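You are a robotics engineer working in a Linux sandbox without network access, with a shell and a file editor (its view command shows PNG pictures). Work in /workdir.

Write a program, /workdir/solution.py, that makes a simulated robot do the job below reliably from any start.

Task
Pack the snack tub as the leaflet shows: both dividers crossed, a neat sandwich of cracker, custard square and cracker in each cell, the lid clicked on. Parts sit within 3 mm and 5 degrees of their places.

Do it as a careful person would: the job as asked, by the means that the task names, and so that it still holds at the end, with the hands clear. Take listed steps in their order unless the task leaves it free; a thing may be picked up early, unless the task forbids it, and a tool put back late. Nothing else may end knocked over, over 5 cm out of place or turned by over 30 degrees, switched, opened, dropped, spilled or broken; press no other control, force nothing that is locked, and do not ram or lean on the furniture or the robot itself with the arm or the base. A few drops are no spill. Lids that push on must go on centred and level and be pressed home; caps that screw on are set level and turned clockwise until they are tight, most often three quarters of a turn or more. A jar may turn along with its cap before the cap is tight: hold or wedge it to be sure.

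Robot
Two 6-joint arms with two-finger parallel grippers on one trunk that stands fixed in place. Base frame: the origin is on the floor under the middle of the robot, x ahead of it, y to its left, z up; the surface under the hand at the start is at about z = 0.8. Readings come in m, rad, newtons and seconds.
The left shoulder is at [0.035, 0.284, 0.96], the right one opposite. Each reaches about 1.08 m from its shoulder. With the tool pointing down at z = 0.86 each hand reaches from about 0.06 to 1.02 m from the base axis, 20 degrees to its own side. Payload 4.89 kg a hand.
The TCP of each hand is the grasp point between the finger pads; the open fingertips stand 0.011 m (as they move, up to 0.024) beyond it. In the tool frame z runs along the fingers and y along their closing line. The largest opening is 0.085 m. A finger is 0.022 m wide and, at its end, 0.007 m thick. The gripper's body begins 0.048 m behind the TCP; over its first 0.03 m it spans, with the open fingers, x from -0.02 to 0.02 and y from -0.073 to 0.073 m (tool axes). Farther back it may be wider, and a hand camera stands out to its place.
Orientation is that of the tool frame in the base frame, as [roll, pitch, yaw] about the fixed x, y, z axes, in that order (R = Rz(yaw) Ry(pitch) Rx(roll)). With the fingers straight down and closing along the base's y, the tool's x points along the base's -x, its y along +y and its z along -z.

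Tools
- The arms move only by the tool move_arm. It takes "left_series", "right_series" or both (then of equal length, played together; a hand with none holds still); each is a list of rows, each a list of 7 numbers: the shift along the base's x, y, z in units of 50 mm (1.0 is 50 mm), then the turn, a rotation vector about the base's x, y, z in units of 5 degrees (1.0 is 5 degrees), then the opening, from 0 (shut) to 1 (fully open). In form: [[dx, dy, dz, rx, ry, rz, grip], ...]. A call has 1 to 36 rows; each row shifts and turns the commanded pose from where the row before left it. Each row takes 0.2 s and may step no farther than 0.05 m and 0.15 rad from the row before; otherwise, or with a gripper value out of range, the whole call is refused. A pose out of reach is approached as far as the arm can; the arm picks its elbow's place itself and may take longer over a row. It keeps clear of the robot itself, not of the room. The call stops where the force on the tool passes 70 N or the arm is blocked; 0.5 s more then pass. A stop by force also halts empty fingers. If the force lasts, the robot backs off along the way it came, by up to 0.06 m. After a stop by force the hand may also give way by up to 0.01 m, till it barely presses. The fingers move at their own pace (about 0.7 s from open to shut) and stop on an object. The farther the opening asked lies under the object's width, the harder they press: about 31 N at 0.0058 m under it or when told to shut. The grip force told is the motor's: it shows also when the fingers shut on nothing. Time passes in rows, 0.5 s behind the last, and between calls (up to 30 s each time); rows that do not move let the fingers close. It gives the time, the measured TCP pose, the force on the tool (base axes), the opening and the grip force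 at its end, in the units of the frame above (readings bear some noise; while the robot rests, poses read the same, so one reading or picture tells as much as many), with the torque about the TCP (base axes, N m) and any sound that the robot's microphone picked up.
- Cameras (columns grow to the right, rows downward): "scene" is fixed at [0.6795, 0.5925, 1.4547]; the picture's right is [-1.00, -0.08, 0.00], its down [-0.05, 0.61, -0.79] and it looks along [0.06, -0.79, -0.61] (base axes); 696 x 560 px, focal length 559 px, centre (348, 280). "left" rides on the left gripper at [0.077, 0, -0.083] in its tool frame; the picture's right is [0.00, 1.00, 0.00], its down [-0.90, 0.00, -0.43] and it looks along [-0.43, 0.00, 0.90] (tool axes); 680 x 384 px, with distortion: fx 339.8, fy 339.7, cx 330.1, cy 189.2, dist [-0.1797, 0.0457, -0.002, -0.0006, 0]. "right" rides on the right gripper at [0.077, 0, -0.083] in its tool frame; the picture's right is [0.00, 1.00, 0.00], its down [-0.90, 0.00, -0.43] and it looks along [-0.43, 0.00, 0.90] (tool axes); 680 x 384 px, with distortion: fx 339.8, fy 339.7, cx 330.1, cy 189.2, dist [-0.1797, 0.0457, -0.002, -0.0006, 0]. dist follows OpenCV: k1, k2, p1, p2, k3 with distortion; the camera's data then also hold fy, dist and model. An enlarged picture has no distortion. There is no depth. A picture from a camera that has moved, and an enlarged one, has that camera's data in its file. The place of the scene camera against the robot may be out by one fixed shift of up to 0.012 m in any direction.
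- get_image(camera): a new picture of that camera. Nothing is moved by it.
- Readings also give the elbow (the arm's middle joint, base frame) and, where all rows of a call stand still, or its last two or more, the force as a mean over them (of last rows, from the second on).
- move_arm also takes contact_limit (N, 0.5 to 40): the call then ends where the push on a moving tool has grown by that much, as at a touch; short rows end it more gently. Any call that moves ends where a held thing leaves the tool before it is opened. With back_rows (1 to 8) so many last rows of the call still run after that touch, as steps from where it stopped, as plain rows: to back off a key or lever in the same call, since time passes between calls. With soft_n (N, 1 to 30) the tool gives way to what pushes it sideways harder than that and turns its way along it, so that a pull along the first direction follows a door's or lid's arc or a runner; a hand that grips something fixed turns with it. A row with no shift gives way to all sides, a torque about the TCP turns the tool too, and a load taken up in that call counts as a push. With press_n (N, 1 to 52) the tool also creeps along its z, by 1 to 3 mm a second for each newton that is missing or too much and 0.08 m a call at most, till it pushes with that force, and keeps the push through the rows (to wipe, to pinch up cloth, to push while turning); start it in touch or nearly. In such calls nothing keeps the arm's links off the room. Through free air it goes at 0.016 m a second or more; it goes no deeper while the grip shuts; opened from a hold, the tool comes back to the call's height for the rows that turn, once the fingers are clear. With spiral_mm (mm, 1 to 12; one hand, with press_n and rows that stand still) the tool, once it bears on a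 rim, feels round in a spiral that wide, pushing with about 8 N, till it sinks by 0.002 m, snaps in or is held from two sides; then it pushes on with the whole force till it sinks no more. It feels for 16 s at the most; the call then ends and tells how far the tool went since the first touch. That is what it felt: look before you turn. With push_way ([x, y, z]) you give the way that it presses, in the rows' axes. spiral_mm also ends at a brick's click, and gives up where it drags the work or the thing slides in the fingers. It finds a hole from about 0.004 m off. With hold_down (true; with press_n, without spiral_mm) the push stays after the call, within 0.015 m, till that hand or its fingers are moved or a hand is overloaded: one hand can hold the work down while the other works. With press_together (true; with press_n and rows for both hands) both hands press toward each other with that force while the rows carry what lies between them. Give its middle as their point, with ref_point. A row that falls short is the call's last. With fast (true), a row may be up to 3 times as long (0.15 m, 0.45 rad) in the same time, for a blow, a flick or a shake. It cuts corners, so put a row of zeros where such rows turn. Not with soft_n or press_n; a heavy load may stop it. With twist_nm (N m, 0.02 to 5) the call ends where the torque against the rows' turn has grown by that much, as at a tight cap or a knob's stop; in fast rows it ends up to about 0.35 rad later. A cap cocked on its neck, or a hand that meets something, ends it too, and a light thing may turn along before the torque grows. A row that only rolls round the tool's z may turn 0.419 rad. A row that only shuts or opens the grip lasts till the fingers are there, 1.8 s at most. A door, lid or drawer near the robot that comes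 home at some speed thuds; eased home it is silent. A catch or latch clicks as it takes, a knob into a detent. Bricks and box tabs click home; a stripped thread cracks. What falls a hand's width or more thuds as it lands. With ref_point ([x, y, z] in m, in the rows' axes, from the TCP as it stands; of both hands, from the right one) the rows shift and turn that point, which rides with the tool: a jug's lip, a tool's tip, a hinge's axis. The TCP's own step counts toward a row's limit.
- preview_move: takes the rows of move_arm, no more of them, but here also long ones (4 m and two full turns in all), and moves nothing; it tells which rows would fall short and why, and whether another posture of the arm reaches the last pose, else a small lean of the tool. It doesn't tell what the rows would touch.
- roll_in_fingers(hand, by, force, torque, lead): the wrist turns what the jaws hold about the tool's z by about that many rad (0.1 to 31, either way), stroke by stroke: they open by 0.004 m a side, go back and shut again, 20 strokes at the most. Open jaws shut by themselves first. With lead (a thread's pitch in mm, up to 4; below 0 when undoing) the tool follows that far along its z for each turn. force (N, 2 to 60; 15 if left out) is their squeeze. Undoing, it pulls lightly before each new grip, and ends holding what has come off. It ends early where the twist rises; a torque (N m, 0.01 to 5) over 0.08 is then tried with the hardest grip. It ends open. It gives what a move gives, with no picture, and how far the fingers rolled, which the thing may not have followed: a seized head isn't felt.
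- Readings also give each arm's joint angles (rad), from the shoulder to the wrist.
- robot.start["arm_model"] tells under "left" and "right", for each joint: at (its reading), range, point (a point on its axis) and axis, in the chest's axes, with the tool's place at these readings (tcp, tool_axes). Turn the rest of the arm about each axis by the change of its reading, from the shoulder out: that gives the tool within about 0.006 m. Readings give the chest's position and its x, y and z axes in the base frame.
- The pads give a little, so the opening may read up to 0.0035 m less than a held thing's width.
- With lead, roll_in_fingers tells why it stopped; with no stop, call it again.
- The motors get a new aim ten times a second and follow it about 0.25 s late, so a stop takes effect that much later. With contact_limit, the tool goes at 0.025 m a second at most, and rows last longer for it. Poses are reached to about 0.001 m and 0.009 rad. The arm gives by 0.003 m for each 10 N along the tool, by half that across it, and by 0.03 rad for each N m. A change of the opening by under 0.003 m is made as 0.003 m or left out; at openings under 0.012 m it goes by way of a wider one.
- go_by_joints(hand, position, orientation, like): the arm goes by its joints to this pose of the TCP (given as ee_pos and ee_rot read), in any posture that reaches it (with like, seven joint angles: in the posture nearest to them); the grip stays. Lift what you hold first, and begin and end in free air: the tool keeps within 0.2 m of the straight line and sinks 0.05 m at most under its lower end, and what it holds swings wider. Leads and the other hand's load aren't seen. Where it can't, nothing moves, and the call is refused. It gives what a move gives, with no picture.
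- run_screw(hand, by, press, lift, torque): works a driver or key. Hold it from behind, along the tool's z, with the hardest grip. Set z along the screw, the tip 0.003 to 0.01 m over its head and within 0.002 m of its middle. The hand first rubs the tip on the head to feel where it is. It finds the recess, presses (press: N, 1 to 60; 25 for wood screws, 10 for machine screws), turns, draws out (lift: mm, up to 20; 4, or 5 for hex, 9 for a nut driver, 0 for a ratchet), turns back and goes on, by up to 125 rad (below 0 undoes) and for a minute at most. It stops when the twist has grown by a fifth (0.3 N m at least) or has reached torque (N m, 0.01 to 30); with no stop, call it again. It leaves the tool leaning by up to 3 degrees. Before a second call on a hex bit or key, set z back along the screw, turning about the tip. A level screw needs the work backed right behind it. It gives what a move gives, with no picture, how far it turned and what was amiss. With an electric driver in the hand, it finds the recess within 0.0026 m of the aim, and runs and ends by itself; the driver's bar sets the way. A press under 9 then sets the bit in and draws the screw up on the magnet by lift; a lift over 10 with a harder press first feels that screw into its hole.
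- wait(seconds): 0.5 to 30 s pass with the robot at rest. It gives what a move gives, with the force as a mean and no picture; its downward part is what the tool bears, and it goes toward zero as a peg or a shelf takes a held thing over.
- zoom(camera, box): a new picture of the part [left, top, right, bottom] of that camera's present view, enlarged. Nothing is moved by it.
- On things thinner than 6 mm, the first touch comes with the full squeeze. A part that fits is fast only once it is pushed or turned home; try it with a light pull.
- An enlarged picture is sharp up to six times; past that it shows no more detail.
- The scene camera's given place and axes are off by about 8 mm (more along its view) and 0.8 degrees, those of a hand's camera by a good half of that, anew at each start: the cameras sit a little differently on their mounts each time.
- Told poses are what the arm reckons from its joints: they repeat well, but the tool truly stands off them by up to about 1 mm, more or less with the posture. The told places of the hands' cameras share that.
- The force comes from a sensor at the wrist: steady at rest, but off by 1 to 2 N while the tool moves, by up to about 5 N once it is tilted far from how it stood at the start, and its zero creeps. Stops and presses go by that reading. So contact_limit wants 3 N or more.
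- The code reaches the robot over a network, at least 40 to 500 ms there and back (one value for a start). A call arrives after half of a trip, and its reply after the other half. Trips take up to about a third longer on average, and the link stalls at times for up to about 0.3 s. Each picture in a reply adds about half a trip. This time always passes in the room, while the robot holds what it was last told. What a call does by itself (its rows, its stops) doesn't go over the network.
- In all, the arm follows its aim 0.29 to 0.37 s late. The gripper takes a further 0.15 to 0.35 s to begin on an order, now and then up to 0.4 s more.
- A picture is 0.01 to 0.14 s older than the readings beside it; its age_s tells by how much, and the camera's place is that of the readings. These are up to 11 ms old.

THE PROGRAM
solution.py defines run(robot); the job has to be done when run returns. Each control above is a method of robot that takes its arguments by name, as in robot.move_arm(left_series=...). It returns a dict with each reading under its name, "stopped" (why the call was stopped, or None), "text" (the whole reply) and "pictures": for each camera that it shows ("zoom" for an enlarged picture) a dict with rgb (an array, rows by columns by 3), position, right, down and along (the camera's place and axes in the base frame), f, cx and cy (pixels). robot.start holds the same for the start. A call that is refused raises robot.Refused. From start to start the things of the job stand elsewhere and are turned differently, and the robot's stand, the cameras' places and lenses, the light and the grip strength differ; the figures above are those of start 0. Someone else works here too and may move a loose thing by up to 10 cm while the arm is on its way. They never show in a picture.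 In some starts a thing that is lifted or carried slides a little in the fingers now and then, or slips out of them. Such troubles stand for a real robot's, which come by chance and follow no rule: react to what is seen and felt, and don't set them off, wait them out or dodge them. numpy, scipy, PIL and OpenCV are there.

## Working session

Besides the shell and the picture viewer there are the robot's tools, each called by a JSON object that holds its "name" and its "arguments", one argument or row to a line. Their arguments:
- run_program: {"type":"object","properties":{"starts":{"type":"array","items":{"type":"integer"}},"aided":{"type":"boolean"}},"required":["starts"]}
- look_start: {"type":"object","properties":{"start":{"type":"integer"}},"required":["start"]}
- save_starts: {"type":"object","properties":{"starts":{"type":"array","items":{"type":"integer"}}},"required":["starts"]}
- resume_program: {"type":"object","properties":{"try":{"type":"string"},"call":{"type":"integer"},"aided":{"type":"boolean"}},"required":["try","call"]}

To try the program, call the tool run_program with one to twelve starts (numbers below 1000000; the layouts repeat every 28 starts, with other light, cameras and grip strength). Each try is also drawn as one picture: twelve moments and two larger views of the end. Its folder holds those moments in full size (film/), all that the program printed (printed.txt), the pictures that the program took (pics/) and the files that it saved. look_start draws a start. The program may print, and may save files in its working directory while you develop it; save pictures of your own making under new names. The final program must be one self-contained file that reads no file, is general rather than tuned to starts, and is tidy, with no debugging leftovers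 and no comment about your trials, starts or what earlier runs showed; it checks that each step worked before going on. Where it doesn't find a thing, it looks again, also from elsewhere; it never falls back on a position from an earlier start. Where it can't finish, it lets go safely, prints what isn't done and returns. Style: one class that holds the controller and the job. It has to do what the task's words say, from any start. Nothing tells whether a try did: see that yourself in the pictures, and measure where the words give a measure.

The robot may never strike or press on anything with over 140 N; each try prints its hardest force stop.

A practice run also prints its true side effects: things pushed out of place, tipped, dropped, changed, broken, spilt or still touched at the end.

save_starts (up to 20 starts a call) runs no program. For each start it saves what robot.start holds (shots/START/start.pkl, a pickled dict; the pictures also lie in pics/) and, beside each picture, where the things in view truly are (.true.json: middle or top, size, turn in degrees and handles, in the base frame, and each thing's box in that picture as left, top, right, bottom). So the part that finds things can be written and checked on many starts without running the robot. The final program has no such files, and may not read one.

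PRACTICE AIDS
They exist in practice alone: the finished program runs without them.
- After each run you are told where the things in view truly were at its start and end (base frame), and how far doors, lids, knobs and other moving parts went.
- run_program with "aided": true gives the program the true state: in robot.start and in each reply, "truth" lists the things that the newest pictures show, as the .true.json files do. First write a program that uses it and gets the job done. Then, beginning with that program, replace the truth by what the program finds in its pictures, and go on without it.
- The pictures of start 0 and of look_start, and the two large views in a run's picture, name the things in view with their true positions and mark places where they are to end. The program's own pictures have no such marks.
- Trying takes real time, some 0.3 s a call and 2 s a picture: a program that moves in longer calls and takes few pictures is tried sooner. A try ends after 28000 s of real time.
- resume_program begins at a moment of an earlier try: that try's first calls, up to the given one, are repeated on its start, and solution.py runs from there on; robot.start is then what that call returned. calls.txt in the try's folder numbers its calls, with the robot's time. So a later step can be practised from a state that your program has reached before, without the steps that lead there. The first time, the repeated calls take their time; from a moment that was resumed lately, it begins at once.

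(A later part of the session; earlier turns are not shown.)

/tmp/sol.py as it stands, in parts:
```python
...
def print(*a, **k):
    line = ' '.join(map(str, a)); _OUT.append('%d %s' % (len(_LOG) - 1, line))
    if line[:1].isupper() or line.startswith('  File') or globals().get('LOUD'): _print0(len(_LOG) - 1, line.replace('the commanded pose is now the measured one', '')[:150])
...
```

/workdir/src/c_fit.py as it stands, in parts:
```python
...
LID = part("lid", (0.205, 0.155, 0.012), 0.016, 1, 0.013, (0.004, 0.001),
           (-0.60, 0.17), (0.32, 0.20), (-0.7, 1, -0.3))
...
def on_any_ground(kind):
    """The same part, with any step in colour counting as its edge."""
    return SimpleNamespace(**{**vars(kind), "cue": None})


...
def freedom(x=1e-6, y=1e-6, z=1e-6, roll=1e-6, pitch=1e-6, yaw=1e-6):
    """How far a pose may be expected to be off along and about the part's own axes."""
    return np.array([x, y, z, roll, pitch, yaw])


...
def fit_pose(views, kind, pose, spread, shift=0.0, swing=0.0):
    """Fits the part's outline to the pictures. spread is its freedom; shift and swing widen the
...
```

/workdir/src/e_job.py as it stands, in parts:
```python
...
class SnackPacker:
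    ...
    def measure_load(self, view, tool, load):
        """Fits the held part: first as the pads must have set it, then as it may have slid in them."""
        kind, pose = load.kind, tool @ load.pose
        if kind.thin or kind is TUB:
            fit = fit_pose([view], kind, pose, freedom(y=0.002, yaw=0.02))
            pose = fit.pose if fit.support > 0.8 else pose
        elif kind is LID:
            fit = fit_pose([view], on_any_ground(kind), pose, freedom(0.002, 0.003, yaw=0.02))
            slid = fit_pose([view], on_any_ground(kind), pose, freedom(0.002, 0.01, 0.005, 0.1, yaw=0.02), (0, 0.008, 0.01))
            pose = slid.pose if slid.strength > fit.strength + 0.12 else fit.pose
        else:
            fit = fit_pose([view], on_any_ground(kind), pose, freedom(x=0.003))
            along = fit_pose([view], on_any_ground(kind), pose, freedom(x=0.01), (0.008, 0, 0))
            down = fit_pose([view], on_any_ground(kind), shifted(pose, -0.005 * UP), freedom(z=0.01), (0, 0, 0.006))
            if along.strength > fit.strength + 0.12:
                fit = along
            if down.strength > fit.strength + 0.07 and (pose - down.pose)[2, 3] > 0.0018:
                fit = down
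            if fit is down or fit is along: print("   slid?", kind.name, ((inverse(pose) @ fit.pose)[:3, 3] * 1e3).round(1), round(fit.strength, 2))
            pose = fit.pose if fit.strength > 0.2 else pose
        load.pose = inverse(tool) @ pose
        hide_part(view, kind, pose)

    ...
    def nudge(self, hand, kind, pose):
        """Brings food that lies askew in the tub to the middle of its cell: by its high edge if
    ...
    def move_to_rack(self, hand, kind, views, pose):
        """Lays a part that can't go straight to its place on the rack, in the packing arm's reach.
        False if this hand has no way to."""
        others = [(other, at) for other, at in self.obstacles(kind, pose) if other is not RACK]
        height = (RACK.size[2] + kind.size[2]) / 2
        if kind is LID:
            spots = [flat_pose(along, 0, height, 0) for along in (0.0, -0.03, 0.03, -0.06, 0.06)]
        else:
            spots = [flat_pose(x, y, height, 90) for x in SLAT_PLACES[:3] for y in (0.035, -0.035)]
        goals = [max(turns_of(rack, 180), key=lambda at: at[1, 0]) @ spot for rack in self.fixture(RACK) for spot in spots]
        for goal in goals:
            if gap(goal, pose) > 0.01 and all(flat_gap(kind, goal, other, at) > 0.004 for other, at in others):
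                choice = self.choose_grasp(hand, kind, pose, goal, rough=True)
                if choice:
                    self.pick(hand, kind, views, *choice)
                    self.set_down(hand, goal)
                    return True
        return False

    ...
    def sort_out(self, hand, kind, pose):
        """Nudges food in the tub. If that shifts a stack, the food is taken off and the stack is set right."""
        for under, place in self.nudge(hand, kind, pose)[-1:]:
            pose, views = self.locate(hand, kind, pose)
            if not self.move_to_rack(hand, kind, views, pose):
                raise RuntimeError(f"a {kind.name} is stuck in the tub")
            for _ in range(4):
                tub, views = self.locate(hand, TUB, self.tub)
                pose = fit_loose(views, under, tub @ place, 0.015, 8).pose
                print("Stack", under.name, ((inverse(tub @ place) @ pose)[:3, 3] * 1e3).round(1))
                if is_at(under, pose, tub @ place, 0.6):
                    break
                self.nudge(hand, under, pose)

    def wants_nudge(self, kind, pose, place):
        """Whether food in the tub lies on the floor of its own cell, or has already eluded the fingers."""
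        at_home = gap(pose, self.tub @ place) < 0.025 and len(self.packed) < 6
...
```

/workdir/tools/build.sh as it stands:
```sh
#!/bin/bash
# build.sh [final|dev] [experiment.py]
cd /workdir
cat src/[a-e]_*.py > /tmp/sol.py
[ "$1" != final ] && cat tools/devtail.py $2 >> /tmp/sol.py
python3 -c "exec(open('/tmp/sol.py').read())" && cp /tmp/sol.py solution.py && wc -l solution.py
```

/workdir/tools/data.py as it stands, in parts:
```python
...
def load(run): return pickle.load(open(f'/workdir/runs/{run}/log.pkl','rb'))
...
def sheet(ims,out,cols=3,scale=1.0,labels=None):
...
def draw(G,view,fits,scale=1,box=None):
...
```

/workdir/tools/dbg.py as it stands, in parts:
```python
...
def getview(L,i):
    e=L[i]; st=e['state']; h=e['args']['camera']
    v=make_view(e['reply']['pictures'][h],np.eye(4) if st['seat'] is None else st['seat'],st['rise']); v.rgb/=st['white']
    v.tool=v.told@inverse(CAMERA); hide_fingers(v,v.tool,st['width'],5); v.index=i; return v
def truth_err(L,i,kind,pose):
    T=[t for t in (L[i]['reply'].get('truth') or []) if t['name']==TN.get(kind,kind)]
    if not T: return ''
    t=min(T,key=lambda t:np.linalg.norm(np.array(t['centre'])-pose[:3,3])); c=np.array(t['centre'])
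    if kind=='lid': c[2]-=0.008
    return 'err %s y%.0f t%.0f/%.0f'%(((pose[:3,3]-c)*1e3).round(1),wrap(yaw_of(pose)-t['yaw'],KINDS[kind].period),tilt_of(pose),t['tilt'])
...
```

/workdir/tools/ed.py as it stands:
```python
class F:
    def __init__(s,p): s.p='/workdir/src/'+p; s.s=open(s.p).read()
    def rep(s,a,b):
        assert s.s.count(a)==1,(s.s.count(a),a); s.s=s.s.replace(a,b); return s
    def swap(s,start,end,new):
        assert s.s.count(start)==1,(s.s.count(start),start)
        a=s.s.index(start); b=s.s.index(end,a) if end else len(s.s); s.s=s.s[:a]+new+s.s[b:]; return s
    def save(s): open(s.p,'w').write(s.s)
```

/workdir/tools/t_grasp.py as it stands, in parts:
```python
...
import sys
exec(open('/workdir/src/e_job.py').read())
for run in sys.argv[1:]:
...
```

```bash
cd /workdir/tools; cat > t_lid.py <<'EOF'
"""held-lid fits against the truth"""
from dbg import *
import os
def fits(v,pose):
    A=on_any_ground(LID); out={}
    out['old']=fit_pose([v],A,pose,freedom(0.002,0.003,yaw=0.02))
    out['pitch']=fit_pose([v],A,pose,freedom(0.001,0.003,pitch=0.03,yaw=0.02))
    out['green']=fit_pose([v],LID,pose,freedom(0.001,0.003,pitch=0.03,yaw=0.02))
    out['slid']=fit_pose([v],A,pose,freedom(0.002,0.01,0.005,0.1,yaw=0.02),(0,0.008,0.01))
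    out['gslid']=fit_pose([v],LID,pose,freedom(0.002,0.01,0.005,0.1,yaw=0.02),(0,0.008,0.01))
    return out
if __name__=='__main__':
  for run in sys.argv[1:]:
    L=load(run); ims=[]; ids=[]
    for i,e in enumerate(L):
        if 'state' in e and e['state']['load'] and e['state']['load'][0]=='lid':
            N=[n for n in e['notes'] if n['by']=='measure_load']; v=getview(L,i); F=fits(v,N[0]['prior'])
            print(run,i,e['stack'][-2],'prior',truth_err(L,i,'lid',N[0]['prior']))
            for k,f in F.items(): print('      %6s sup %.2f str %.2f seen %.2f'%(k,f.support,f.strength,f.seen),truth_err(L,i,'lid',f.pose))
            ims.append(draw(G,v,[(LID,N[0]['prior'])])); ids.append(i)
    sheet(ims[:6],'a.png',2,1,ids[:6])
EOF
python3 t_lid.py 037_start12
```

```text
037_start12 1410 _look prior err [ 0.2 -0.1  0.3] y0 t0/0
         old sup 0.96 str 0.87 seen 0.77 err [0.4 0.1 0.3] y0 t0/0
       pitch sup 0.96 str 0.87 seen 0.77 err [ 0.3 -0.   0.3] y0 t0/0
       green sup 1.00 str 0.82 seen 0.77 err [0.2 0.  0.3] y0 t0/0
        slid sup 0.98 str 0.90 seen 0.80 err [ 2.7 -0.1  0. ] y0 t0/0
       gslid sup 1.00 str 0.82 seen 0.79 err [ 1.2 -0.  -0.4] y0 t0/0
037_start12 1412 _look prior err [ 0.6 -0.6  1.1] y-0 t0/0
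         old sup 1.00 str 0.94 seen 0.77 err [ 0.6 -0.6  1.1] y-0 t0/0
       pitch sup 1.00 str 0.94 seen 0.77 err [ 0.6 -0.5  1.1] y-0 t0/0
       green sup 1.00 str 0.81 seen 0.77 err [ 0.6 -0.7  1.1] y-0 t0/0
        slid sup 1.00 str 0.94 seen 0.78 err [ 1.3 -0.6  0.6] y-0 t0/0
       gslid sup 1.00 str 0.81 seen 0.78 err [ 1.4 -0.7  0.5] y-0 t0/0
037_start12 1435 _look prior err [ 0.6 -0.2  1.3] y-0 t0/2
         old sup 0.84 str 0.76 seen 0.63 err [0.9 4.2 1.3] y0 t0/2
       pitch sup 0.85 str 0.78 seen 0.63 err [0.8 0.3 1.3] y0 t2/2
       green sup 1.00 str 0.93 seen 0.63 err [0.6 0.2 1.3] y-0 t2/2
        slid sup 0.90 str 0.83 seen 0.49 err [-4.2 -4.4  9.2] y-0 t1/2
       gslid sup 1.00 str 0.93 seen 0.64 err [0.8 4.2 1.1] y-0 t0/2
037_start12 1437 _look prior err [0.  3.5 0.3] y1 t0/2
         old sup 1.00 str 0.92 seen 0.63 err [-0.1  3.5  0.3] y0 t0/2
       pitch sup 1.00 str 0.92 seen 0.63 err [-0.   3.5  0.3] y0 t0/2
       green sup 1.00 str 0.93 seen 0.64 err [-0.2  3.5  0.3] y1 t0/2
        slid sup 1.00 str 0.92 seen 0.63 err [-0.1  3.5  0.4] y0 t0/2
       gslid sup 1.00 str 0.93 seen 0.64 err [-0.   3.5  0.1] y1 t0/2
037_start12 1439 _look prior err [-0.1  3.3  1. ] y0 t0/2
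         old sup 1.00 str 0.92 seen 0.63 err [-0.1  3.3  1. ] y0 t0/2
       pitch sup 1.00 str 0.92 seen 0.63 err [-0.1  3.3  1. ] y0 t0/2
       green sup 1.00 str 0.94 seen 0.63 err [-0.2  3.3  1. ] y0 t0/2
        slid sup 1.00 str 0.92 seen 0.63 err [-0.1  3.3  1. ] y0 t0/2
       gslid sup 1.00 str 0.93 seen 0.63 err [-0.1  3.3  0.7] y0 t0/2
037_start12 1476 _look prior err [ 0.7  4.  -0.3] y-0 t0/1
         old sup 0.86 str 0.74 seen 0.64 err [-0.9  4.4 -0.3] y0 t0/1
       pitch sup 0.89 str 0.75 seen 0.63 err [-0.9  4.8 -0.3] y0 t0/1
       green sup 1.00 str 0.93 seen 0.63 err [ 1.5  3.1 -0.3] y0 t1/1
        slid sup 0.80 str 0.72 seen 0.51 err [-5.6  4.5 -2.8] y-1 t0/1
       gslid sup 1.00 str 0.93 seen 0.63 err [0.7 0.1 0.7] y0 t0/1
037_start12 1519 _look prior err [ 0.7 -0.4  1.5] y-0 t0/2
         old sup 0.74 str 0.64 seen 0.63 err [1.2 2.6 1.5] y-0 t0/2
       pitch sup 0.78 str 0.65 seen 0.63 err [ 1.3 -0.1  1.5] y-0 t1/2
       green sup 1.00 str 0.93 seen 0.63 err [-0.1 -0.1  1.5] y-0 t3/2
        slid sup 0.92 str 0.85 seen 0.48 err [-4.9 -4.4  8.7] y-0 t0/2
       gslid sup 1.00 str 0.93 seen 0.62 err [0.8 4.3 0.4] y-0 t0/2
037_start12 1521 _look prior err [-3.7 -5.9  8.7] y0 t1/1
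         old sup 0.66 str 0.52 seen 0.46 err [-4.3 -6.5  8.7] y0 t1/1
       pitch sup 0.62 str 0.51 seen 0.46 err [-4.2 -6.   8.7] y0 t2/1
       green sup 0.40 str 0.36 seen 0.49 err [-3.6 -5.9  8.7] y0 t2/1
        slid sup 0.81 str 0.68 seen 0.59 err [ 1.8 -4.9  8.4] y0 t1/1
       gslid sup 0.69 str 0.65 seen 0.60 err [ 2.  -4.7  8.1] y0 t1/1
037_start12 1523 _look prior err [ 2.2 -4.3  7.7] y0 t1/0
         old sup 0.78 str 0.66 seen 0.59 err [ 2.4 -5.3  7.7] y0 t1/0
       pitch sup 0.79 str 0.67 seen 0.60 err [ 2.1 -4.4  7.7] y0 t1/0
       green sup 0.72 str 0.66 seen 0.59 err [ 2.4 -4.3  7.7] y0 t1/0
        slid sup 0.81 str 0.67 seen 0.60 err [ 2.4 -5.1  7.3] y0 t1/0
       gslid sup 0.70 str 0.65 seen 0.61 err [ 2.4 -4.5  6.5] y0 t1/0
037_start12 1688 _look prior err [ 0.2 -5.8  6.9] y0 t1/0
         old sup 0.78 str 0.66 seen 0.59 err [ 0.4 -7.9  6.9] y1 t1/0
       pitch sup 0.77 str 0.68 seen 0.58 err [ 0.3 -6.1  6.9] y1 t0/0
       green sup 0.72 str 0.68 seen 0.57 err [ 0.7 -6.1  6.9] y0 t1/0
        slid sup 0.94 str 0.74 seen 0.48 err [-5.6 -5.8  4.7] y1 t1/0
       gslid sup 1.00 str 0.93 seen 0.64 err [ 0.5 -1.7  0.4] y0 t1/0
037_start12 1725 _look prior err [0.7 0.1 0.8] y-1 t0/0
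         old sup 0.98 str 0.87 seen 0.63 err [0.8 0.4 0.8] y-0 t0/0
       pitch sup 0.97 str 0.86 seen 0.63 err [0.8 0.2 0.8] y-0 t0/0
       green sup 1.00 str 0.93 seen 0.63 err [0.6 0.2 0.8] y-0 t0/0
        slid sup 0.99 str 0.93 seen 0.62 err [-3.7  0.5  0.4] y-0 t0/0
       gslid sup 1.00 str 0.93 seen 0.63 err [1.1 0.4 0.1] y-0 t0/0
037_start12 1727 _look prior err [ 0.3 -0.8  1.6] y0 t0/0
         old sup 1.00 str 0.91 seen 0.63 err [ 0.1 -0.9  1.6] y-0 t0/0
       pitch sup 1.00 str 0.91 seen 0.63 err [ 0.1 -0.9  1.6] y-0 t0/0
       green sup 1.00 str 0.93 seen 0.63 err [ 0.1 -0.8  1.6] y-0 t0/0
        slid sup 1.00 str 0.91 seen 0.63 err [ 0.4 -0.8  1.1] y-0 t0/0
       gslid sup 1.00 str 0.93 seen 0.63 err [ 0.6 -0.8  0.8] y-0 t0/0
037_start12 1729 _look prior err [ 0.4 -0.3  1.3] y-0 t1/1
         old sup 1.00 str 0.92 seen 0.63 err [ 0.4 -0.3  1.3] y-0 t1/1
       pitch sup 1.00 str 0.92 seen 0.63 err [ 0.4 -0.3  1.3] y-0 t1/1
       green sup 1.00 str 0.93 seen 0.63 err [ 0.4 -0.3  1.3] y-0 t1/1
        slid sup 1.00 str 0.92 seen 0.63 err [ 0.7 -0.2  0.9] y-0 t1/1
       gslid sup 1.00 str 0.93 seen 0.63 err [ 0.9 -0.2  0.6] y-0 t1/1
```

View /workdir/view/a.png

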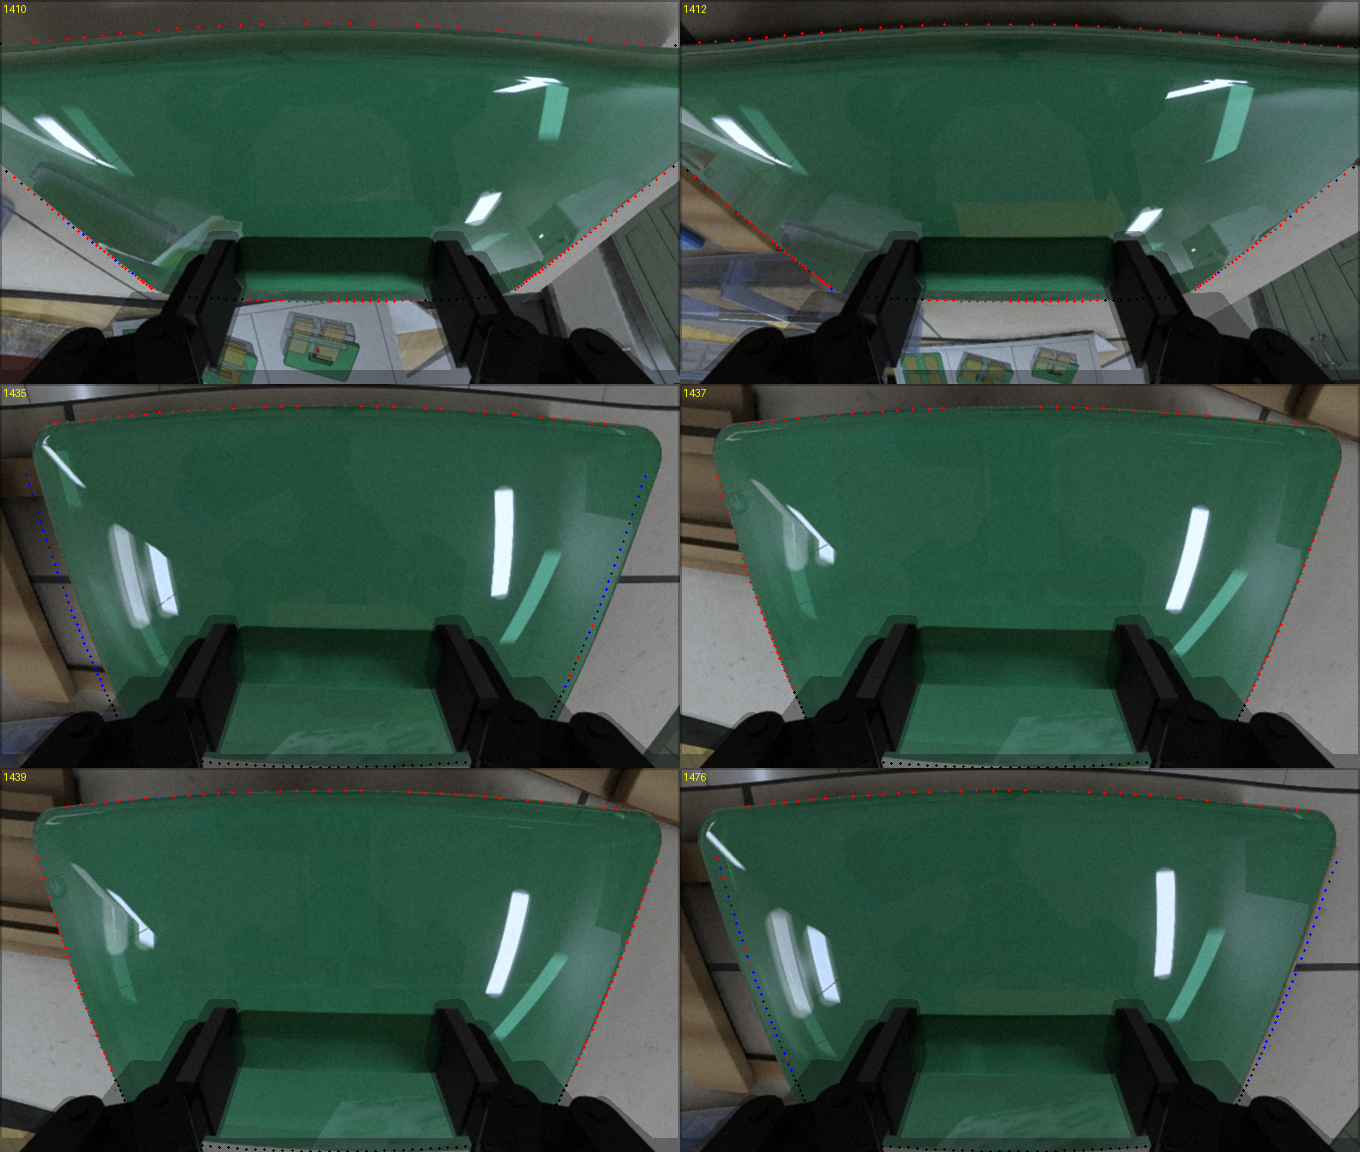

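```bash
cd /workdir/tools; cat > t_x.py <<'EOF'
from t_lid import *
runs=[r for r in sorted(os.listdir('../runs')) if r>='018' and os.path.exists(f'../runs/{r}/log.pkl') and r!='037_start12']
for run in runs:
    L=load(run)
    for i,e in enumerate(L):
        if 'state' in e and e['state']['load'] and e['state']['load'][0]=='lid':
            N=[n for n in e['notes'] if n['by']=='measure_load']
            if not N: continue
            v=getview(L,i); p=N[0]['prior']
            g=fit_pose([v],LID,p,freedom(0.001,0.003,pitch=0.03,yaw=0.02)); s=fit_pose([v],LID,p,freedom(0.001,0.01,0.005,0.1,0.03,0.02),(0,0.008,0.01))
            print(run,i,'old %.2f'%N[0]['strength'],truth_err(L,i,'lid',N[0]['pose'])[4:],'| g %.2f %.2f'%(g.support,g.strength),truth_err(L,i,'lid',g.pose)[4:],'| s %.2f'%s.strength,truth_err(L,i,'lid',s.pose)[4:])
EOF
python3 t_x.py | awk 'NR%3==0 || $0 ~ /g 0\.[0-8]/' | cut -c1-170
```

```text
018_start0 853 old 0.34 [1.8 0.3 4.9] y0 t0/0 | g 0.84 0.68 [-4.3 -2.2  4.9] y1 t2/0 | s 0.77 [ 1.3  0.3 -0.3] y0 t0/0
018_start0 855 old 0.86 [ 2.2 -0.6  0.4] y-0 t0/0 | g 0.86 0.62 [ 2.5 -1.   0.4] y-0 t0/0 | s 0.75 [ 0.8 -0.8 -0.1] y-0 t0/0
018_start19 759 old 0.79 [-0.6  0.1  1.6] y0 t0/0 | g 1.00 0.92 [-0.8  0.1  1.6] y0 t0/0 | s 0.92 [-0.1  0.1  0.4] y0 t0/0
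019_start13 735 old 0.80 [1.  0.8 1.3] y-0 t0/0 | g 1.00 0.82 [ 0.  -0.   1.3] y-0 t1/0 | s 0.82 [ 0.  -0.2  1.1] y-0 t0/0
019_start13 757 old 0.91 [-0.3  0.6  0. ] y0 t0/0 | g 1.00 0.93 [-0.4  1.   0. ] y0 t0/0 | s 0.93 [ 0.2  0.8 -0.8] y0 t0/0
019_start14 696 old 0.86 [-0.  -0.1  0.4] y-0 t0/1 | g 0.98 0.88 [ 0.5 -0.1  0.4] y-0 t0/1 | s 0.89 [-0.3  0.7 -0.3] y-0 t1/1
019_start25 744 old 0.80 [0.8 1.  1.2] y0 t0/0 | g 1.00 0.90 [0.5 0.4 1.2] y-0 t0/0 | s 0.90 [0.5 0.4 1.1] y-0 t0/0
019_start25 766 old 0.91 [-1.3  0.6  1.5] y-0 t0/1 | g 1.00 0.92 [-1.2  0.8  1.5] y-0 t0/1 | s 0.92 [-0.6  0.6  0.6] y-0 t1/1
019_start5 768 old 0.80 [-0.2  0.6  0.5] y0 t0/0 | g 1.00 0.90 [-0.4 -0.8  0.5] y-0 t0/0 | s 0.90 [-0.3 -0.8  0.3] y-0 t0/0
019_start8 829 old 0.73 [-0.4 -1.   0.8] y1 t1/0 | g 1.00 0.86 [-1.  -0.6  0.8] y0 t0/0 | s 0.86 [-1.3 -0.4  1. ] y0 t0/0
019_start8 833 old 0.95 [ 1.4 -0.7  0.8] y-0 t0/1 | g 0.87 0.72 [ 0.2 -0.4  0.8] y-0 t0/1 | s 0.83 [-0.6 -0.3  0.8] y-0 t1/1
026_start1 914 old 0.87 [ 0.6 -0.1  0.8] y1 t0/0 | g 1.00 0.92 [ 0.5 -0.1  0.8] y1 t0/0 | s 0.92 [ 1.  -0.1 -0. ] y1 t0/0
026_start4 799 old 0.82 [ 0.2 -0.9  0.9] y-0 t0/0 | g 1.00 0.84 [-0.6 -0.9  0.9] y-0 t0/0 | s 0.84 [-0.7 -0.9  0.8] y-0 t0/0
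026_start7 826 old 0.90 [0.6 0.1 0.8] y0 t0/0 | g 1.00 0.84 [-0.3  0.4  0.8] y0 t0/0 | s 0.83 [-0.5  0.4  0.6] y0 t0/0
026_start7 848 old 0.90 [-1.1 -1.4  1.9] y-0 t0/0 | g 1.00 0.92 [-1.2 -0.3  1.9] y-0 t1/0 | s 0.91 [-0.  -0.4  0.1] y-0 t1/0
026_start9 755 old 0.91 [0.1 0.  0.3] y-0 t0/0 | g 1.00 0.91 [0.2 0.4 0.3] y-0 t0/0 | s 0.91 [ 1.3  0.1 -1. ] y-0 t0/0
028_start4 1331 old 0.83 [-0.8 -0.5  1.3] y0 t0/0 | g 0.94 0.75 [-0.7 -0.4  1.3] y0 t0/0 | s 0.76 [-0.  -0.7  0.5] y0 t0/0
037_start1 1923 old 0.79 [-0.8 -2.  -0.5] y-0 t19/19 | g 0.91 0.73 [-0.5 -2.  -0.5] y-0 t19/19 | s 0.75 [-0.1 -2.6 -0.7] y-0 t19/19
037_start6 1213 old 0.83 [0.1 2.2 0.3] y-1 t0/0 | g 1.00 0.83 [-0.2  0.2  0.3] y-0 t0/0 | s 0.83 [ 1.1  0.2 -0.8] y-0 t0/0
```

```bash
cd /workdir/tools; cat > /tmp/e1.py <<'EOF'
from ed import *
e=F('e_job.py')
e.swap('''            fit = fit_pose([view], on_any_ground(kind), pose, freedom(0.002, 0.003, yaw=0.02))''','''        else:
            fit = fit_pose([view], on_any_ground(kind), pose, freedom(x=0.003))''','''            fit = fit_pose([view], kind, pose, freedom(0.001, 0.003, pitch=0.03, yaw=0.02))
            slid = fit_pose([view], kind, pose, freedom(0.001, 0.01, 0.005, 0.1, 0.03, 0.02), (0, 0.008, 0.01))
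            pose = slid.pose if slid.strength > fit.strength + 0.05 else fit.pose
''')
e.rep('''for along in (0.0, -0.03, 0.03, -0.06, 0.06)]''','''for along in (-0.045, 0.045, 0.0)]''')
e.rep('''                self.nudge(hand, under, pose)

''','''                self.nudge(hand, under, pose)
            self.stray = None

''')
e.save()
EOF
PYTHONPATH=. python3 /tmp/e1.py; cat x_div.py | head -40; grep -n "divider" ../runs/0[12]*/out.txt 2>/dev/null | grep Looking | head
```

```text
def experiment(robot):
    """insert each divider several times with deliberate errors"""
    P=SnackPacker(robot); rng=np.random.default_rng(int(abs(robot.start['right_ee_pos'][0])*1e4))
    for hand in (PACKER, HELPER): P.calibrate(hand)
    P.survey(); P.make_tub_reachable()
    work_in,release=P.work_in,P.release
    def off_line(hand,goal,low):
        load=P.hands[hand].load
        P.e=e=rng.uniform(-1,1,3)*[1.0,1.0,1.0]*1e-3
        goal=goal@flat_pose(e[0],e[1],0,np.degrees(2*e[2]/load.kind.size[0]))
        P.move(hand,shifted(P.tool_for(hand,goal),P.height_over(hand,goal)*UP),step=0.003)
        return work_in(hand,goal,low)
    P.work_in=off_line; P.release=lambda hand:None
    for kind,place in STEPS[:2]:
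        hand=P.fetch(kind,place)
        for k in range(4):
            n=len(_LOG); m=len(_OUT)
            try: P.insert_divider(hand,kind,place); ok=True
            except LookupError as t: ok=str(t)
            T=[t for t in P.reply['truth'] if t['name']==kind.name]
            print('Try',kind.name[:5],(P.e*1e3).round(1),ok,len(_LOG)-n,T and T[0]['tilt'],[round(float(l.split()[3])*1e3) for l in _OUT[m:] if 'caught' in l])
            if k<3:
                P.move(hand,shifted(P.tool(hand),(0.065-P.height_over(hand,P.tub@place))*UP),step=0.002)
        release(hand); print('Sits',P.sits_right(kind,place)); P.packed.append((kind,place))
../runs/019_start10/out.txt:10:286 Looking again: the short divider doesn't go in.
../runs/019_start10/out.txt:13:349 Looking again: no short divider is in sight.
../runs/019_start13/out.txt:3:185 Looking again: no long divider is in sight.
../runs/019_start22/out.txt:7:181 Looking again: the long divider doesn't go in.
../runs/019_start25/out.txt:3:180 Looking again: no long divider is in sight.
../runs/026_start3/out.txt:2:117 Looking again: no long divider is where one was seen.
../runs/026_start3/out.txt:3:159 Looking again: no long divider is where one was seen.
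../runs/026_start3/out.txt:8:340 Looking again: no short divider is where one was seen.
../runs/026_start3/out.txt:9:382 Looking again: no short divider is where one was seen.
../runs/026_start3/out.txt:10:424 Looking again: no short divider is where one was seen.
```

```bash
cd /workdir; tools/build.sh dev; rm -rf /tmp/src_bak4; cp -r src /tmp/src_bak4; df -h /workdir | tail -1; du -sh runs
```

```text
1738 solution.py
/dev/vda        252G   11G   71G  14% /
8.9G	runs
```

{"name": "run_program", "arguments": {
  "starts": [39,43,44,45,46,48,49,51],
  "aided": true
}}

```text
start 39: the program ran to its end; ended at 1647 s after 822 calls; force stops 0; side effects: none; picture: runs/038_start39/film.png
truly, at the start (base frame, m): snack tub middle [0.848, -0.248, 0.823], turned -82.0 degrees; long divider middle [0.862, -0.495, 0.823], turned -64.0 degrees; short divider middle [0.811, -0.519, 0.823], turned -64.0 degrees; plain cracker middle [0.596, 0.081, 0.817], turned -90.0 degrees; plain cracker middle [0.666, 0.079, 0.817], turned -90.0 degrees; custard square middle [0.679, -0.307, 0.813], turned -90.0 degrees; plain cracker middle [0.593, -0.009, 0.817], turned -93.0 degrees; plain cracker middle [0.663, -0.011, 0.817], turned -94.0 degrees; custard square middle [0.679, -0.399, 0.813], turned -91.0 degrees; plain cracker middle [0.591, -0.099, 0.817], turned -92.0 degrees; plain cracker middle [0.661, -0.101, 0.817], turned -94.0 degrees; custard square middle [0.7, -0.59, 0.805], turned 47.0 degrees; plain cracker middle [0.588, -0.189, 0.817], turned -89.0 degrees; plain cracker middle [0.658, -0.191, 0.817], turned -91.0 degrees; custard square middle [0.594, -0.33, 0.813], turned -124.0 degrees; snack tub lid middle [0.819, 0.006, 0.814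], turned -107.0 degrees
truly, at the end (base frame, m): snack tub middle [0.849, -0.248, 0.823], turned -82.0 degrees; plain cracker middle [0.82, -0.301, 0.823], turned -82.0 degrees; custard square middle [0.821, -0.302, 0.815], turned 8.0 degrees; plain cracker middle [0.82, -0.301, 0.807], turned -81.0 degrees; snack tub lid middle [0.849, -0.248, 0.852], turned -82.0 degrees; custard board middle [0.645, -0.353, 0.804], turned -90.0 degrees
821 Lid off [-0.3  0.6  1.8] 0.0
822 The tub is packed and its lid is on.

start 43: the program ran to its end; ended at 2221 s after 1141 calls; force stops 0; side effects: none; picture: runs/038_start43/film.png
truly, at the start (base frame, m): snack tub middle [0.907, -0.128, 0.823], turned -91.0 degrees; long divider middle [0.953, -0.34, 0.823], turned -128.0 degrees; short divider middle [0.908, -0.306, 0.823], turned -128.0 degrees; plain cracker middle [0.692, 0.163, 0.817], turned -88.0 degrees; plain cracker middle [0.762, 0.164, 0.817], turned -88.0 degrees; custard square middle [0.731, -0.211, 0.813], turned -94.0 degrees; plain cracker middle [0.693, 0.073, 0.817], turned -90.0 degrees; plain cracker middle [0.763, 0.074, 0.817], turned -91.0 degrees; custard square middle [0.697, -0.424, 0.805], turned -117.0 degrees; plain cracker middle [0.694, -0.017, 0.817], turned -90.0 degrees; plain cracker middle [0.764, -0.016, 0.817], turned -91.0 degrees; custard square middle [0.779, -0.305, 0.813], turned 177.0 degrees; plain cracker middle [0.696, -0.107, 0.817], turned -87.0 degrees; plain cracker middle [0.766, -0.106, 0.817], turned -88.0 degrees; custard square middle [0.869, -0.47, 0.805], turned 80.0 degrees; snack tub lid middle [0.896, 0.108, 0.814], turned -90.0 degrees
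truly, at the end (base frame, m): snack tub middle [0.887, -0.136, 0.823], turned -86.0 degrees; long divider middle [0.888, -0.136, 0.819], turned -85.0 degrees; short divider middle [0.887, -0.136, 0.819], turned 4.0 degrees; plain cracker middle [0.855, -0.187, 0.823], turned -85.0 degrees; plain cracker middle [0.848, -0.09, 0.823], turned -85.0 degrees; custard square middle [0.927, -0.182, 0.815], turned -86.0 degrees; plain cracker middle [0.927, -0.182, 0.823], turned -86.0 degrees; plain cracker middle [0.92, -0.084, 0.823], turned -86.0 degrees; custard square middle [0.848, -0.09, 0.815], turned -86.0 degrees; plain cracker middle [0.848, -0.091, 0.807], turned -86.0 degrees; plain cracker middle [0.919, -0.085, 0.807], turned -85.0 degrees; custard square middle [0.92, -0.085, 0.815], turned -175.0 degrees; plain cracker middle [0.855, -0.187, 0.807], turned -85.0 degrees; plain cracker middle [0.926, -0.182, 0.807], turned -86.0 degrees; custard square middle [0.856, -0.187, 0.815], turned 95.0 degrees; snack tub lid middle [0.887, -0.136, 0.852], turned -86.0 degrees
600 Looking again: the arm was stopped: stopped in row 2 (right hand): the held thing left the tool; .
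664 Looking again: the custard square doesn't come into line with the tub.
730 Looking again: no custard square is where one was seen.
789 Looking again: the custard square doesn't come into line with the tub.
855 Looking again: no custard square is where one was seen.
1140 Lid off [-1.6  0.6  1.9] 0.0
1141 The tub is packed and its lid is on.

start 44: the program ran to its end; ended at 1847 s after 972 calls; force stops 0; side effects: none; picture: runs/038_start44/film.png
truly, at the start (base frame, m): snack tub middle [0.862, -0.205, 0.823], turned -91.0 degrees; long divider middle [0.89, -0.461, 0.823], turned -80.0 degrees; short divider middle [0.835, -0.471, 0.823], turned -80.0 degrees; plain cracker middle [0.649, 0.126, 0.817], turned -88.0 degrees; plain cracker middle [0.719, 0.127, 0.817], turned -88.0 degrees; custard square middle [0.686, -0.367, 0.813], turned 149.0 degrees; plain cracker middle [0.65, 0.036, 0.817], turned -90.0 degrees; plain cracker middle [0.72, 0.037, 0.817], turned -92.0 degrees; custard square middle [0.69, -0.596, 0.805], turned 171.0 degrees; plain cracker middle [0.651, -0.054, 0.817], turned -90.0 degrees; plain cracker middle [0.721, -0.053, 0.817], turned -92.0 degrees; custard square middle [0.621, -0.275, 0.812], turned -86.0 degrees; plain cracker middle [0.652, -0.144, 0.817], turned -87.0 degrees; plain cracker middle [0.722, -0.143, 0.817], turned -89.0 degrees; custard square middle [0.735, -0.487, 0.812], turned 74.0 degrees; snack tub lid middle [0.871, 0.036, 0.814], turned -93.0 degrees
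truly, at the end (base frame, m): snack tub middle [0.863, -0.205, 0.823], turned -91.0 degrees; long divider middle [0.863, -0.205, 0.819], turned -91.0 degrees; short divider middle [0.863, -0.204, 0.819], turned -1.0 degrees; plain cracker middle [0.827, -0.156, 0.823], turned -91.0 degrees; custard square middle [0.899, -0.157, 0.815], turned 179.0 degrees; plain cracker middle [0.899, -0.157, 0.823], turned -91.0 degrees; custard square middle [0.826, -0.252, 0.815], turned 179.0 degrees; plain cracker middle [0.825, -0.252, 0.807], turned -91.0 degrees; custard square middle [0.898, -0.254, 0.815], turned -91.0 degrees; plain cracker middle [0.827, -0.156, 0.807], turned -91.0 degrees; plain cracker middle [0.899, -0.157, 0.807], turned -91.0 degrees; custard square middle [0.828, -0.156, 0.815], turned 89.0 degrees; snack tub lid middle [0.863, -0.205, 0.852], turned -91.0 degrees; custard board middle [0.688, -0.38, 0.804], turned -90.0 degrees
522 Looking again: the custard square doesn't sit right.
595 Looking again: the custard square doesn't sit right.
668 Looking again: the custard square doesn't sit right.
971 Lid off [-0.   1.1  0.9] 0.0
972 The tub is packed and its lid is on.

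start 45: the program ran to its end; ended at 2091 s after 957 calls; force stops 0; side effects: none; picture: runs/038_start45/film.png
truly, at the start (base frame, m): snack tub middle [0.923, -0.156, 0.823], turned -97.0 degrees; long divider middle [0.961, -0.394, 0.823], turned -63.0 degrees; short divider middle [0.911, -0.419, 0.823], turned -63.0 degrees; plain cracker middle [0.718, 0.225, 0.817], turned -89.0 degrees; plain cracker middle [0.788, 0.224, 0.817], turned -89.0 degrees; custard square middle [0.805, -0.453, 0.805], turned 91.0 degrees; plain cracker middle [0.717, 0.135, 0.817], turned -91.0 degrees; plain cracker middle [0.787, 0.134, 0.817], turned -93.0 degrees; custard square middle [0.776, -0.364, 0.813], turned 168.0 degrees; plain cracker middle [0.717, 0.045, 0.817], turned -91.0 degrees; plain cracker middle [0.787, 0.044, 0.817], turned -93.0 degrees; custard square middle [0.722, -0.203, 0.813], turned 153.0 degrees; plain cracker middle [0.716, -0.045, 0.817], turned -88.0 degrees; plain cracker middle [0.786, -0.046, 0.817], turned -90.0 degrees; custard square middle [0.662, -0.327, 0.813], turned -80.0 degrees; snack tub lid middle [0.915, 0.103, 0.814], turned -90.0 degrees
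truly, at the end (base frame, m): snack tub middle [0.879, -0.186, 0.823], turned -87.0 degrees; long divider middle [0.88, -0.187, 0.819], turned -87.0 degrees; short divider middle [0.88, -0.186, 0.819], turned 3.0 degrees; plain cracker middle [0.914, -0.136, 0.823], turned -88.0 degrees; custard square middle [0.913, -0.136, 0.815], turned -177.0 degrees; plain cracker middle [0.913, -0.136, 0.807], turned -87.0 degrees; snack tub lid middle [0.879, -0.186, 0.852], turned -87.0 degrees; custard board middle [0.73, -0.268, 0.804], turned -88.0 degrees
854 Looking again: the lid has moved.
956 Lid off [1.6 1.  0.8] 0.0
957 The tub is packed and its lid is on.

start 46: the program ran to its end; ended at 1659 s after 685 calls; force stops 0; side effects: none; picture: runs/038_start46/film.png
truly, at the start (base frame, m): snack tub middle [0.882, -0.229, 0.823], turned -87.0 degrees; long divider middle [0.923, -0.438, 0.823], turned -73.0 degrees; short divider middle [0.869, -0.455, 0.823], turned -73.0 degrees; plain cracker middle [0.63, 0.065, 0.817], turned -87.0 degrees; plain cracker middle [0.7, 0.067, 0.817], turned -87.0 degrees; custard square middle [0.758, -0.589, 0.805], turned -85.0 degrees; plain cracker middle [0.633, -0.025, 0.817], turned -89.0 degrees; plain cracker middle [0.703, -0.023, 0.817], turned -90.0 degrees; custard square middle [0.707, -0.43, 0.813], turned -95.0 degrees; plain cracker middle [0.635, -0.115, 0.817], turned -89.0 degrees; plain cracker middle [0.705, -0.113, 0.817], turned -91.0 degrees; custard square middle [0.677, -0.353, 0.813], turned -12.0 degrees; plain cracker middle [0.638, -0.205, 0.817], turned -86.0 degrees; plain cracker middle [0.708, -0.203, 0.817], turned -88.0 degrees; custard square middle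 [0.639, -0.425, 0.813], turned -96.0 degrees; snack tub lid middle [0.873, 0.036, 0.814], turned -85.0 degrees
truly, at the end (base frame, m): snack tub middle [0.882, -0.229, 0.823], turned -87.0 degrees; long divider middle [0.881, -0.229, 0.819], turned -86.0 degrees; short divider middle [0.833, -0.467, 0.801], turned -72.0 degrees; plain cracker middle [0.63, 0.065, 0.817], turned -87.0 degrees; plain cracker middle [0.7, 0.067, 0.817], turned -87.0 degrees; custard square middle [0.758, -0.589, 0.805], turned -85.0 degrees; plain cracker middle [0.633, -0.025, 0.817], turned -89.0 degrees; plain cracker middle [0.703, -0.023, 0.817], turned -90.0 degrees; custard square middle [0.707, -0.43, 0.813], turned -95.0 degrees; plain cracker middle [0.635, -0.115, 0.817], turned -89.0 degrees; plain cracker middle [0.705, -0.113, 0.817], turned -91.0 degrees; custard square middle [0.677, -0.353, 0.813], turned -12.0 degrees; plain cracker middle [0.638, -0.205, 0.817], turned -86.0 degrees; plain cracker middle [0.708, -0.203, 0.817], turned -88.0 degrees; custard square middle [0.639, -0.425, 0.813], turned -96.0 degrees; snack tub lid middle [0.873, 0.036, 0.814], turned -85.0 degrees
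214 Looking again: the arm was stopped: stopped in row 4 (right hand): the held thing left the tool; .
256 Looking again: no short divider is where one was seen.
298 Looking again: no short divider is where one was seen.
340 Looking again: no short divider is where one was seen.
382 Looking again: no short divider is where one was seen.
424 Looking again: no short divider is where one was seen.
466 Looking again: no short divider is where one was seen.
508 Looking again: no short divider is where one was seen.
550 Looking again: no short divider is where one was seen.
592 Looking again: no short divider is where one was seen.
634 Looking again: no short divider is where one was seen.
676 Looking again: no short divider is where one was seen.
685 Stopped: the short divider could not be put in its place. Not packed: short divider, cracker, cracker, cracker, cracker, custard square, custard squar

start 48: the program ran to its end; ended at 1868 s after 876 calls; force stops 0; side effects: none; picture: runs/038_start48/film.png
truly, at the start (base frame, m): snack tub middle [0.916, -0.12, 0.823], turned 84.0 degrees; long divider middle [0.948, -0.361, 0.823], turned -77.0 degrees; short divider middle [0.894, -0.374, 0.823], turned -77.0 degrees; plain cracker middle [0.703, 0.234, 0.817], turned -90.0 degrees; plain cracker middle [0.773, 0.232, 0.817], turned -90.0 degrees; custard square middle [0.772, -0.215, 0.813], turned -90.0 degrees; plain cracker middle [0.701, 0.144, 0.817], turned -93.0 degrees; plain cracker middle [0.771, 0.142, 0.817], turned -94.0 degrees; custard square middle [0.773, -0.389, 0.81], turned 24.0 degrees; plain cracker middle [0.699, 0.054, 0.817], turned -92.0 degrees; plain cracker middle [0.769, 0.052, 0.817], turned -94.0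 degrees; custard square middle [0.69, -0.221, 0.813], turned 116.0 degrees; plain cracker middle [0.696, -0.036, 0.817], turned -89.0 degrees; plain cracker middle [0.766, -0.038, 0.817], turned -91.0 degrees; custard square middle [0.704, -0.306, 0.813], turned -92.0 degrees; snack tub lid middle [0.909, 0.121, 0.814], turned -86.0 degrees
truly, at the end (base frame, m): snack tub middle [0.891, -0.161, 0.823], turned 89.0 degrees; short divider middle [0.891, -0.162, 0.819], turned -1.0 degrees; plain cracker middle [0.854, -0.112, 0.823], turned -91.0 degrees; custard square middle [0.855, -0.209, 0.815], turned 89.0 degrees; plain cracker middle [0.854, -0.208, 0.807], turned -91.0 degrees; custard square middle [0.856, -0.111, 0.815], turned 90.0 degrees; plain cracker middle [0.856, -0.112, 0.807], turned -91.0 degrees; plain cracker middle [0.927, -0.112, 0.807], turned -91.0 degrees; snack tub lid middle [0.891, -0.161, 0.852], turned -91.0 degrees
875 Lid off [0.5 1.  2.2] 0.0
876 The tub is packed and its lid is on.

start 49: the program ran to its end; ended at 1834 s after 941 calls; force stops 0; side effects: none; picture: runs/038_start49/film.png
truly, at the start (base frame, m): snack tub middle [0.847, -0.159, 0.823], turned -92.0 degrees; long divider middle [0.825, -0.401, 0.823], turned -101.0 degrees; short divider middle [0.77, -0.391, 0.823], turned -101.0 degrees; plain cracker middle [0.61, 0.207, 0.817], turned -91.0 degrees; plain cracker middle [0.68, 0.203, 0.817], turned -91.0 degrees; custard square middle [0.614, -0.226, 0.813], turned 162.0 degrees; plain cracker middle [0.605, 0.117, 0.817], turned -94.0 degrees; plain cracker middle [0.675, 0.113, 0.817], turned -95.0 degrees; custard square middle [0.582, -0.309, 0.813], turned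 179.0 degrees; plain cracker middle [0.6, 0.027, 0.817], turned -93.0 degrees; plain cracker middle [0.67, 0.024, 0.817], turned -95.0 degrees; custard square middle [0.675, -0.319, 0.813], turned 140.0 degrees; plain cracker middle [0.596, -0.063, 0.817], turned -91.0 degrees; plain cracker middle [0.665, -0.066, 0.817], turned -92.0 degrees; custard square middle [0.668, -0.445, 0.805], turned -75.0 degrees; snack tub lid middle [0.842, 0.143, 0.814], turned -78.0 degrees
truly, at the end (base frame, m): snack tub middle [0.848, -0.159, 0.823], turned -92.0 degrees; plain cracker middle [0.813, -0.109, 0.823], turned -93.0 degrees; custard square middle [0.815, -0.11, 0.815], turned 178.0 degrees; plain cracker middle [0.887, -0.113, 0.823], turned -92.0 degrees; custard square middle [0.886, -0.113, 0.815], turned 178.0 degrees; plain cracker middle [0.814, -0.11, 0.807], turned -92.0 degrees; plain cracker middle [0.886, -0.113, 0.807], turned -93.0 degrees; snack tub lid middle [0.848, -0.159, 0.852], turned -92.0 degrees; custard board middle [0.638, -0.28, 0.804], turned -90.0 degrees; divider holder middle [0.797, -0.396, 0.808], turned -101.0 degrees
703 Looking again: the cracker doesn't sit right.
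815 Looking again: the arm was stopped: stopped in row 15 (right hand): the held thing left the tool; .
940 Lid off [-0.   1.   1.7] 0.0
941 The tub is packed and its lid is on.

start 51: the program ran to its end; ended at 1806 s after 940 calls; force stops 0; side effects: none; picture: runs/038_start51/film.png
truly, at the start (base frame, m): snack tub middle [0.812, -0.229, 0.823], turned -90.0 degrees; long divider middle [0.854, -0.464, 0.823], turned -113.0 degrees; short divider middle [0.803, -0.442, 0.823], turned -113.0 degrees; plain cracker middle [0.603, 0.108, 0.817], turned -93.0 degrees; plain cracker middle [0.672, 0.103, 0.817], turned -93.0 degrees; custard square middle [0.701, -0.371, 0.813], turned -89.0 degrees; plain cracker middle [0.596, 0.018, 0.817], turned -95.0 degrees; plain cracker middle [0.666, 0.013, 0.817], turned -97.0 degrees; custard square middle [0.696, -0.485, 0.812], turned 47.0 degrees; plain cracker middle [0.589, -0.071, 0.817], turned -95.0 degrees; plain cracker middle [0.659, -0.077, 0.817], turned -97.0 degrees; custard square middle [0.604, -0.334, 0.813], turned -93.0 degrees; plain cracker middle [0.583, -0.161, 0.817], turned -92.0 degrees; plain cracker middle [0.652, -0.166, 0.817], turned -94.0 degrees; custard square middle [0.569, -0.435, 0.813], turned 72.0 degrees; snack tub lid middle [0.812, 0.02, 0.814], turned -90.0 degrees
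truly, at the end (base frame, m): snack tub middle [0.814, -0.23, 0.823], turned -90.0 degrees; long divider middle [0.814, -0.23, 0.819], turned -90.0 degrees; short divider middle [0.814, -0.23, 0.819], turned 0.0 degrees; plain cracker middle [0.778, -0.182, 0.823], turned -90.0 degrees; custard square middle [0.849, -0.18, 0.815], turned -90.0 degrees; plain cracker middle [0.776, -0.181, 0.807], turned -90.0 degrees; custard square middle [0.777, -0.183, 0.815], turned 90.0 degrees; plain cracker middle [0.778, -0.278, 0.807], turned -89.0 degrees; plain cracker middle [0.849, -0.278, 0.807], turned -90.0 degrees; plain cracker middle [0.849, -0.182, 0.823], turned -90.0 degrees; plain cracker middle [0.849, -0.181, 0.807], turned -90.0 degrees; custard square middle [0.777, -0.279, 0.815], turned 90.0 degrees; snack tub lid middle [0.814, -0.23, 0.852], turned -90.0 degrees; custard board middle [0.638, -0.38, 0.804], turned -90.0 degrees
236 Looking again: the long divider doesn't sit right.
278 Looking again: no long divider is where one was seen.
939 Lid off [-0.5  0.9  0.7] 0.0
940 The tub is packed and its lid is on.
```

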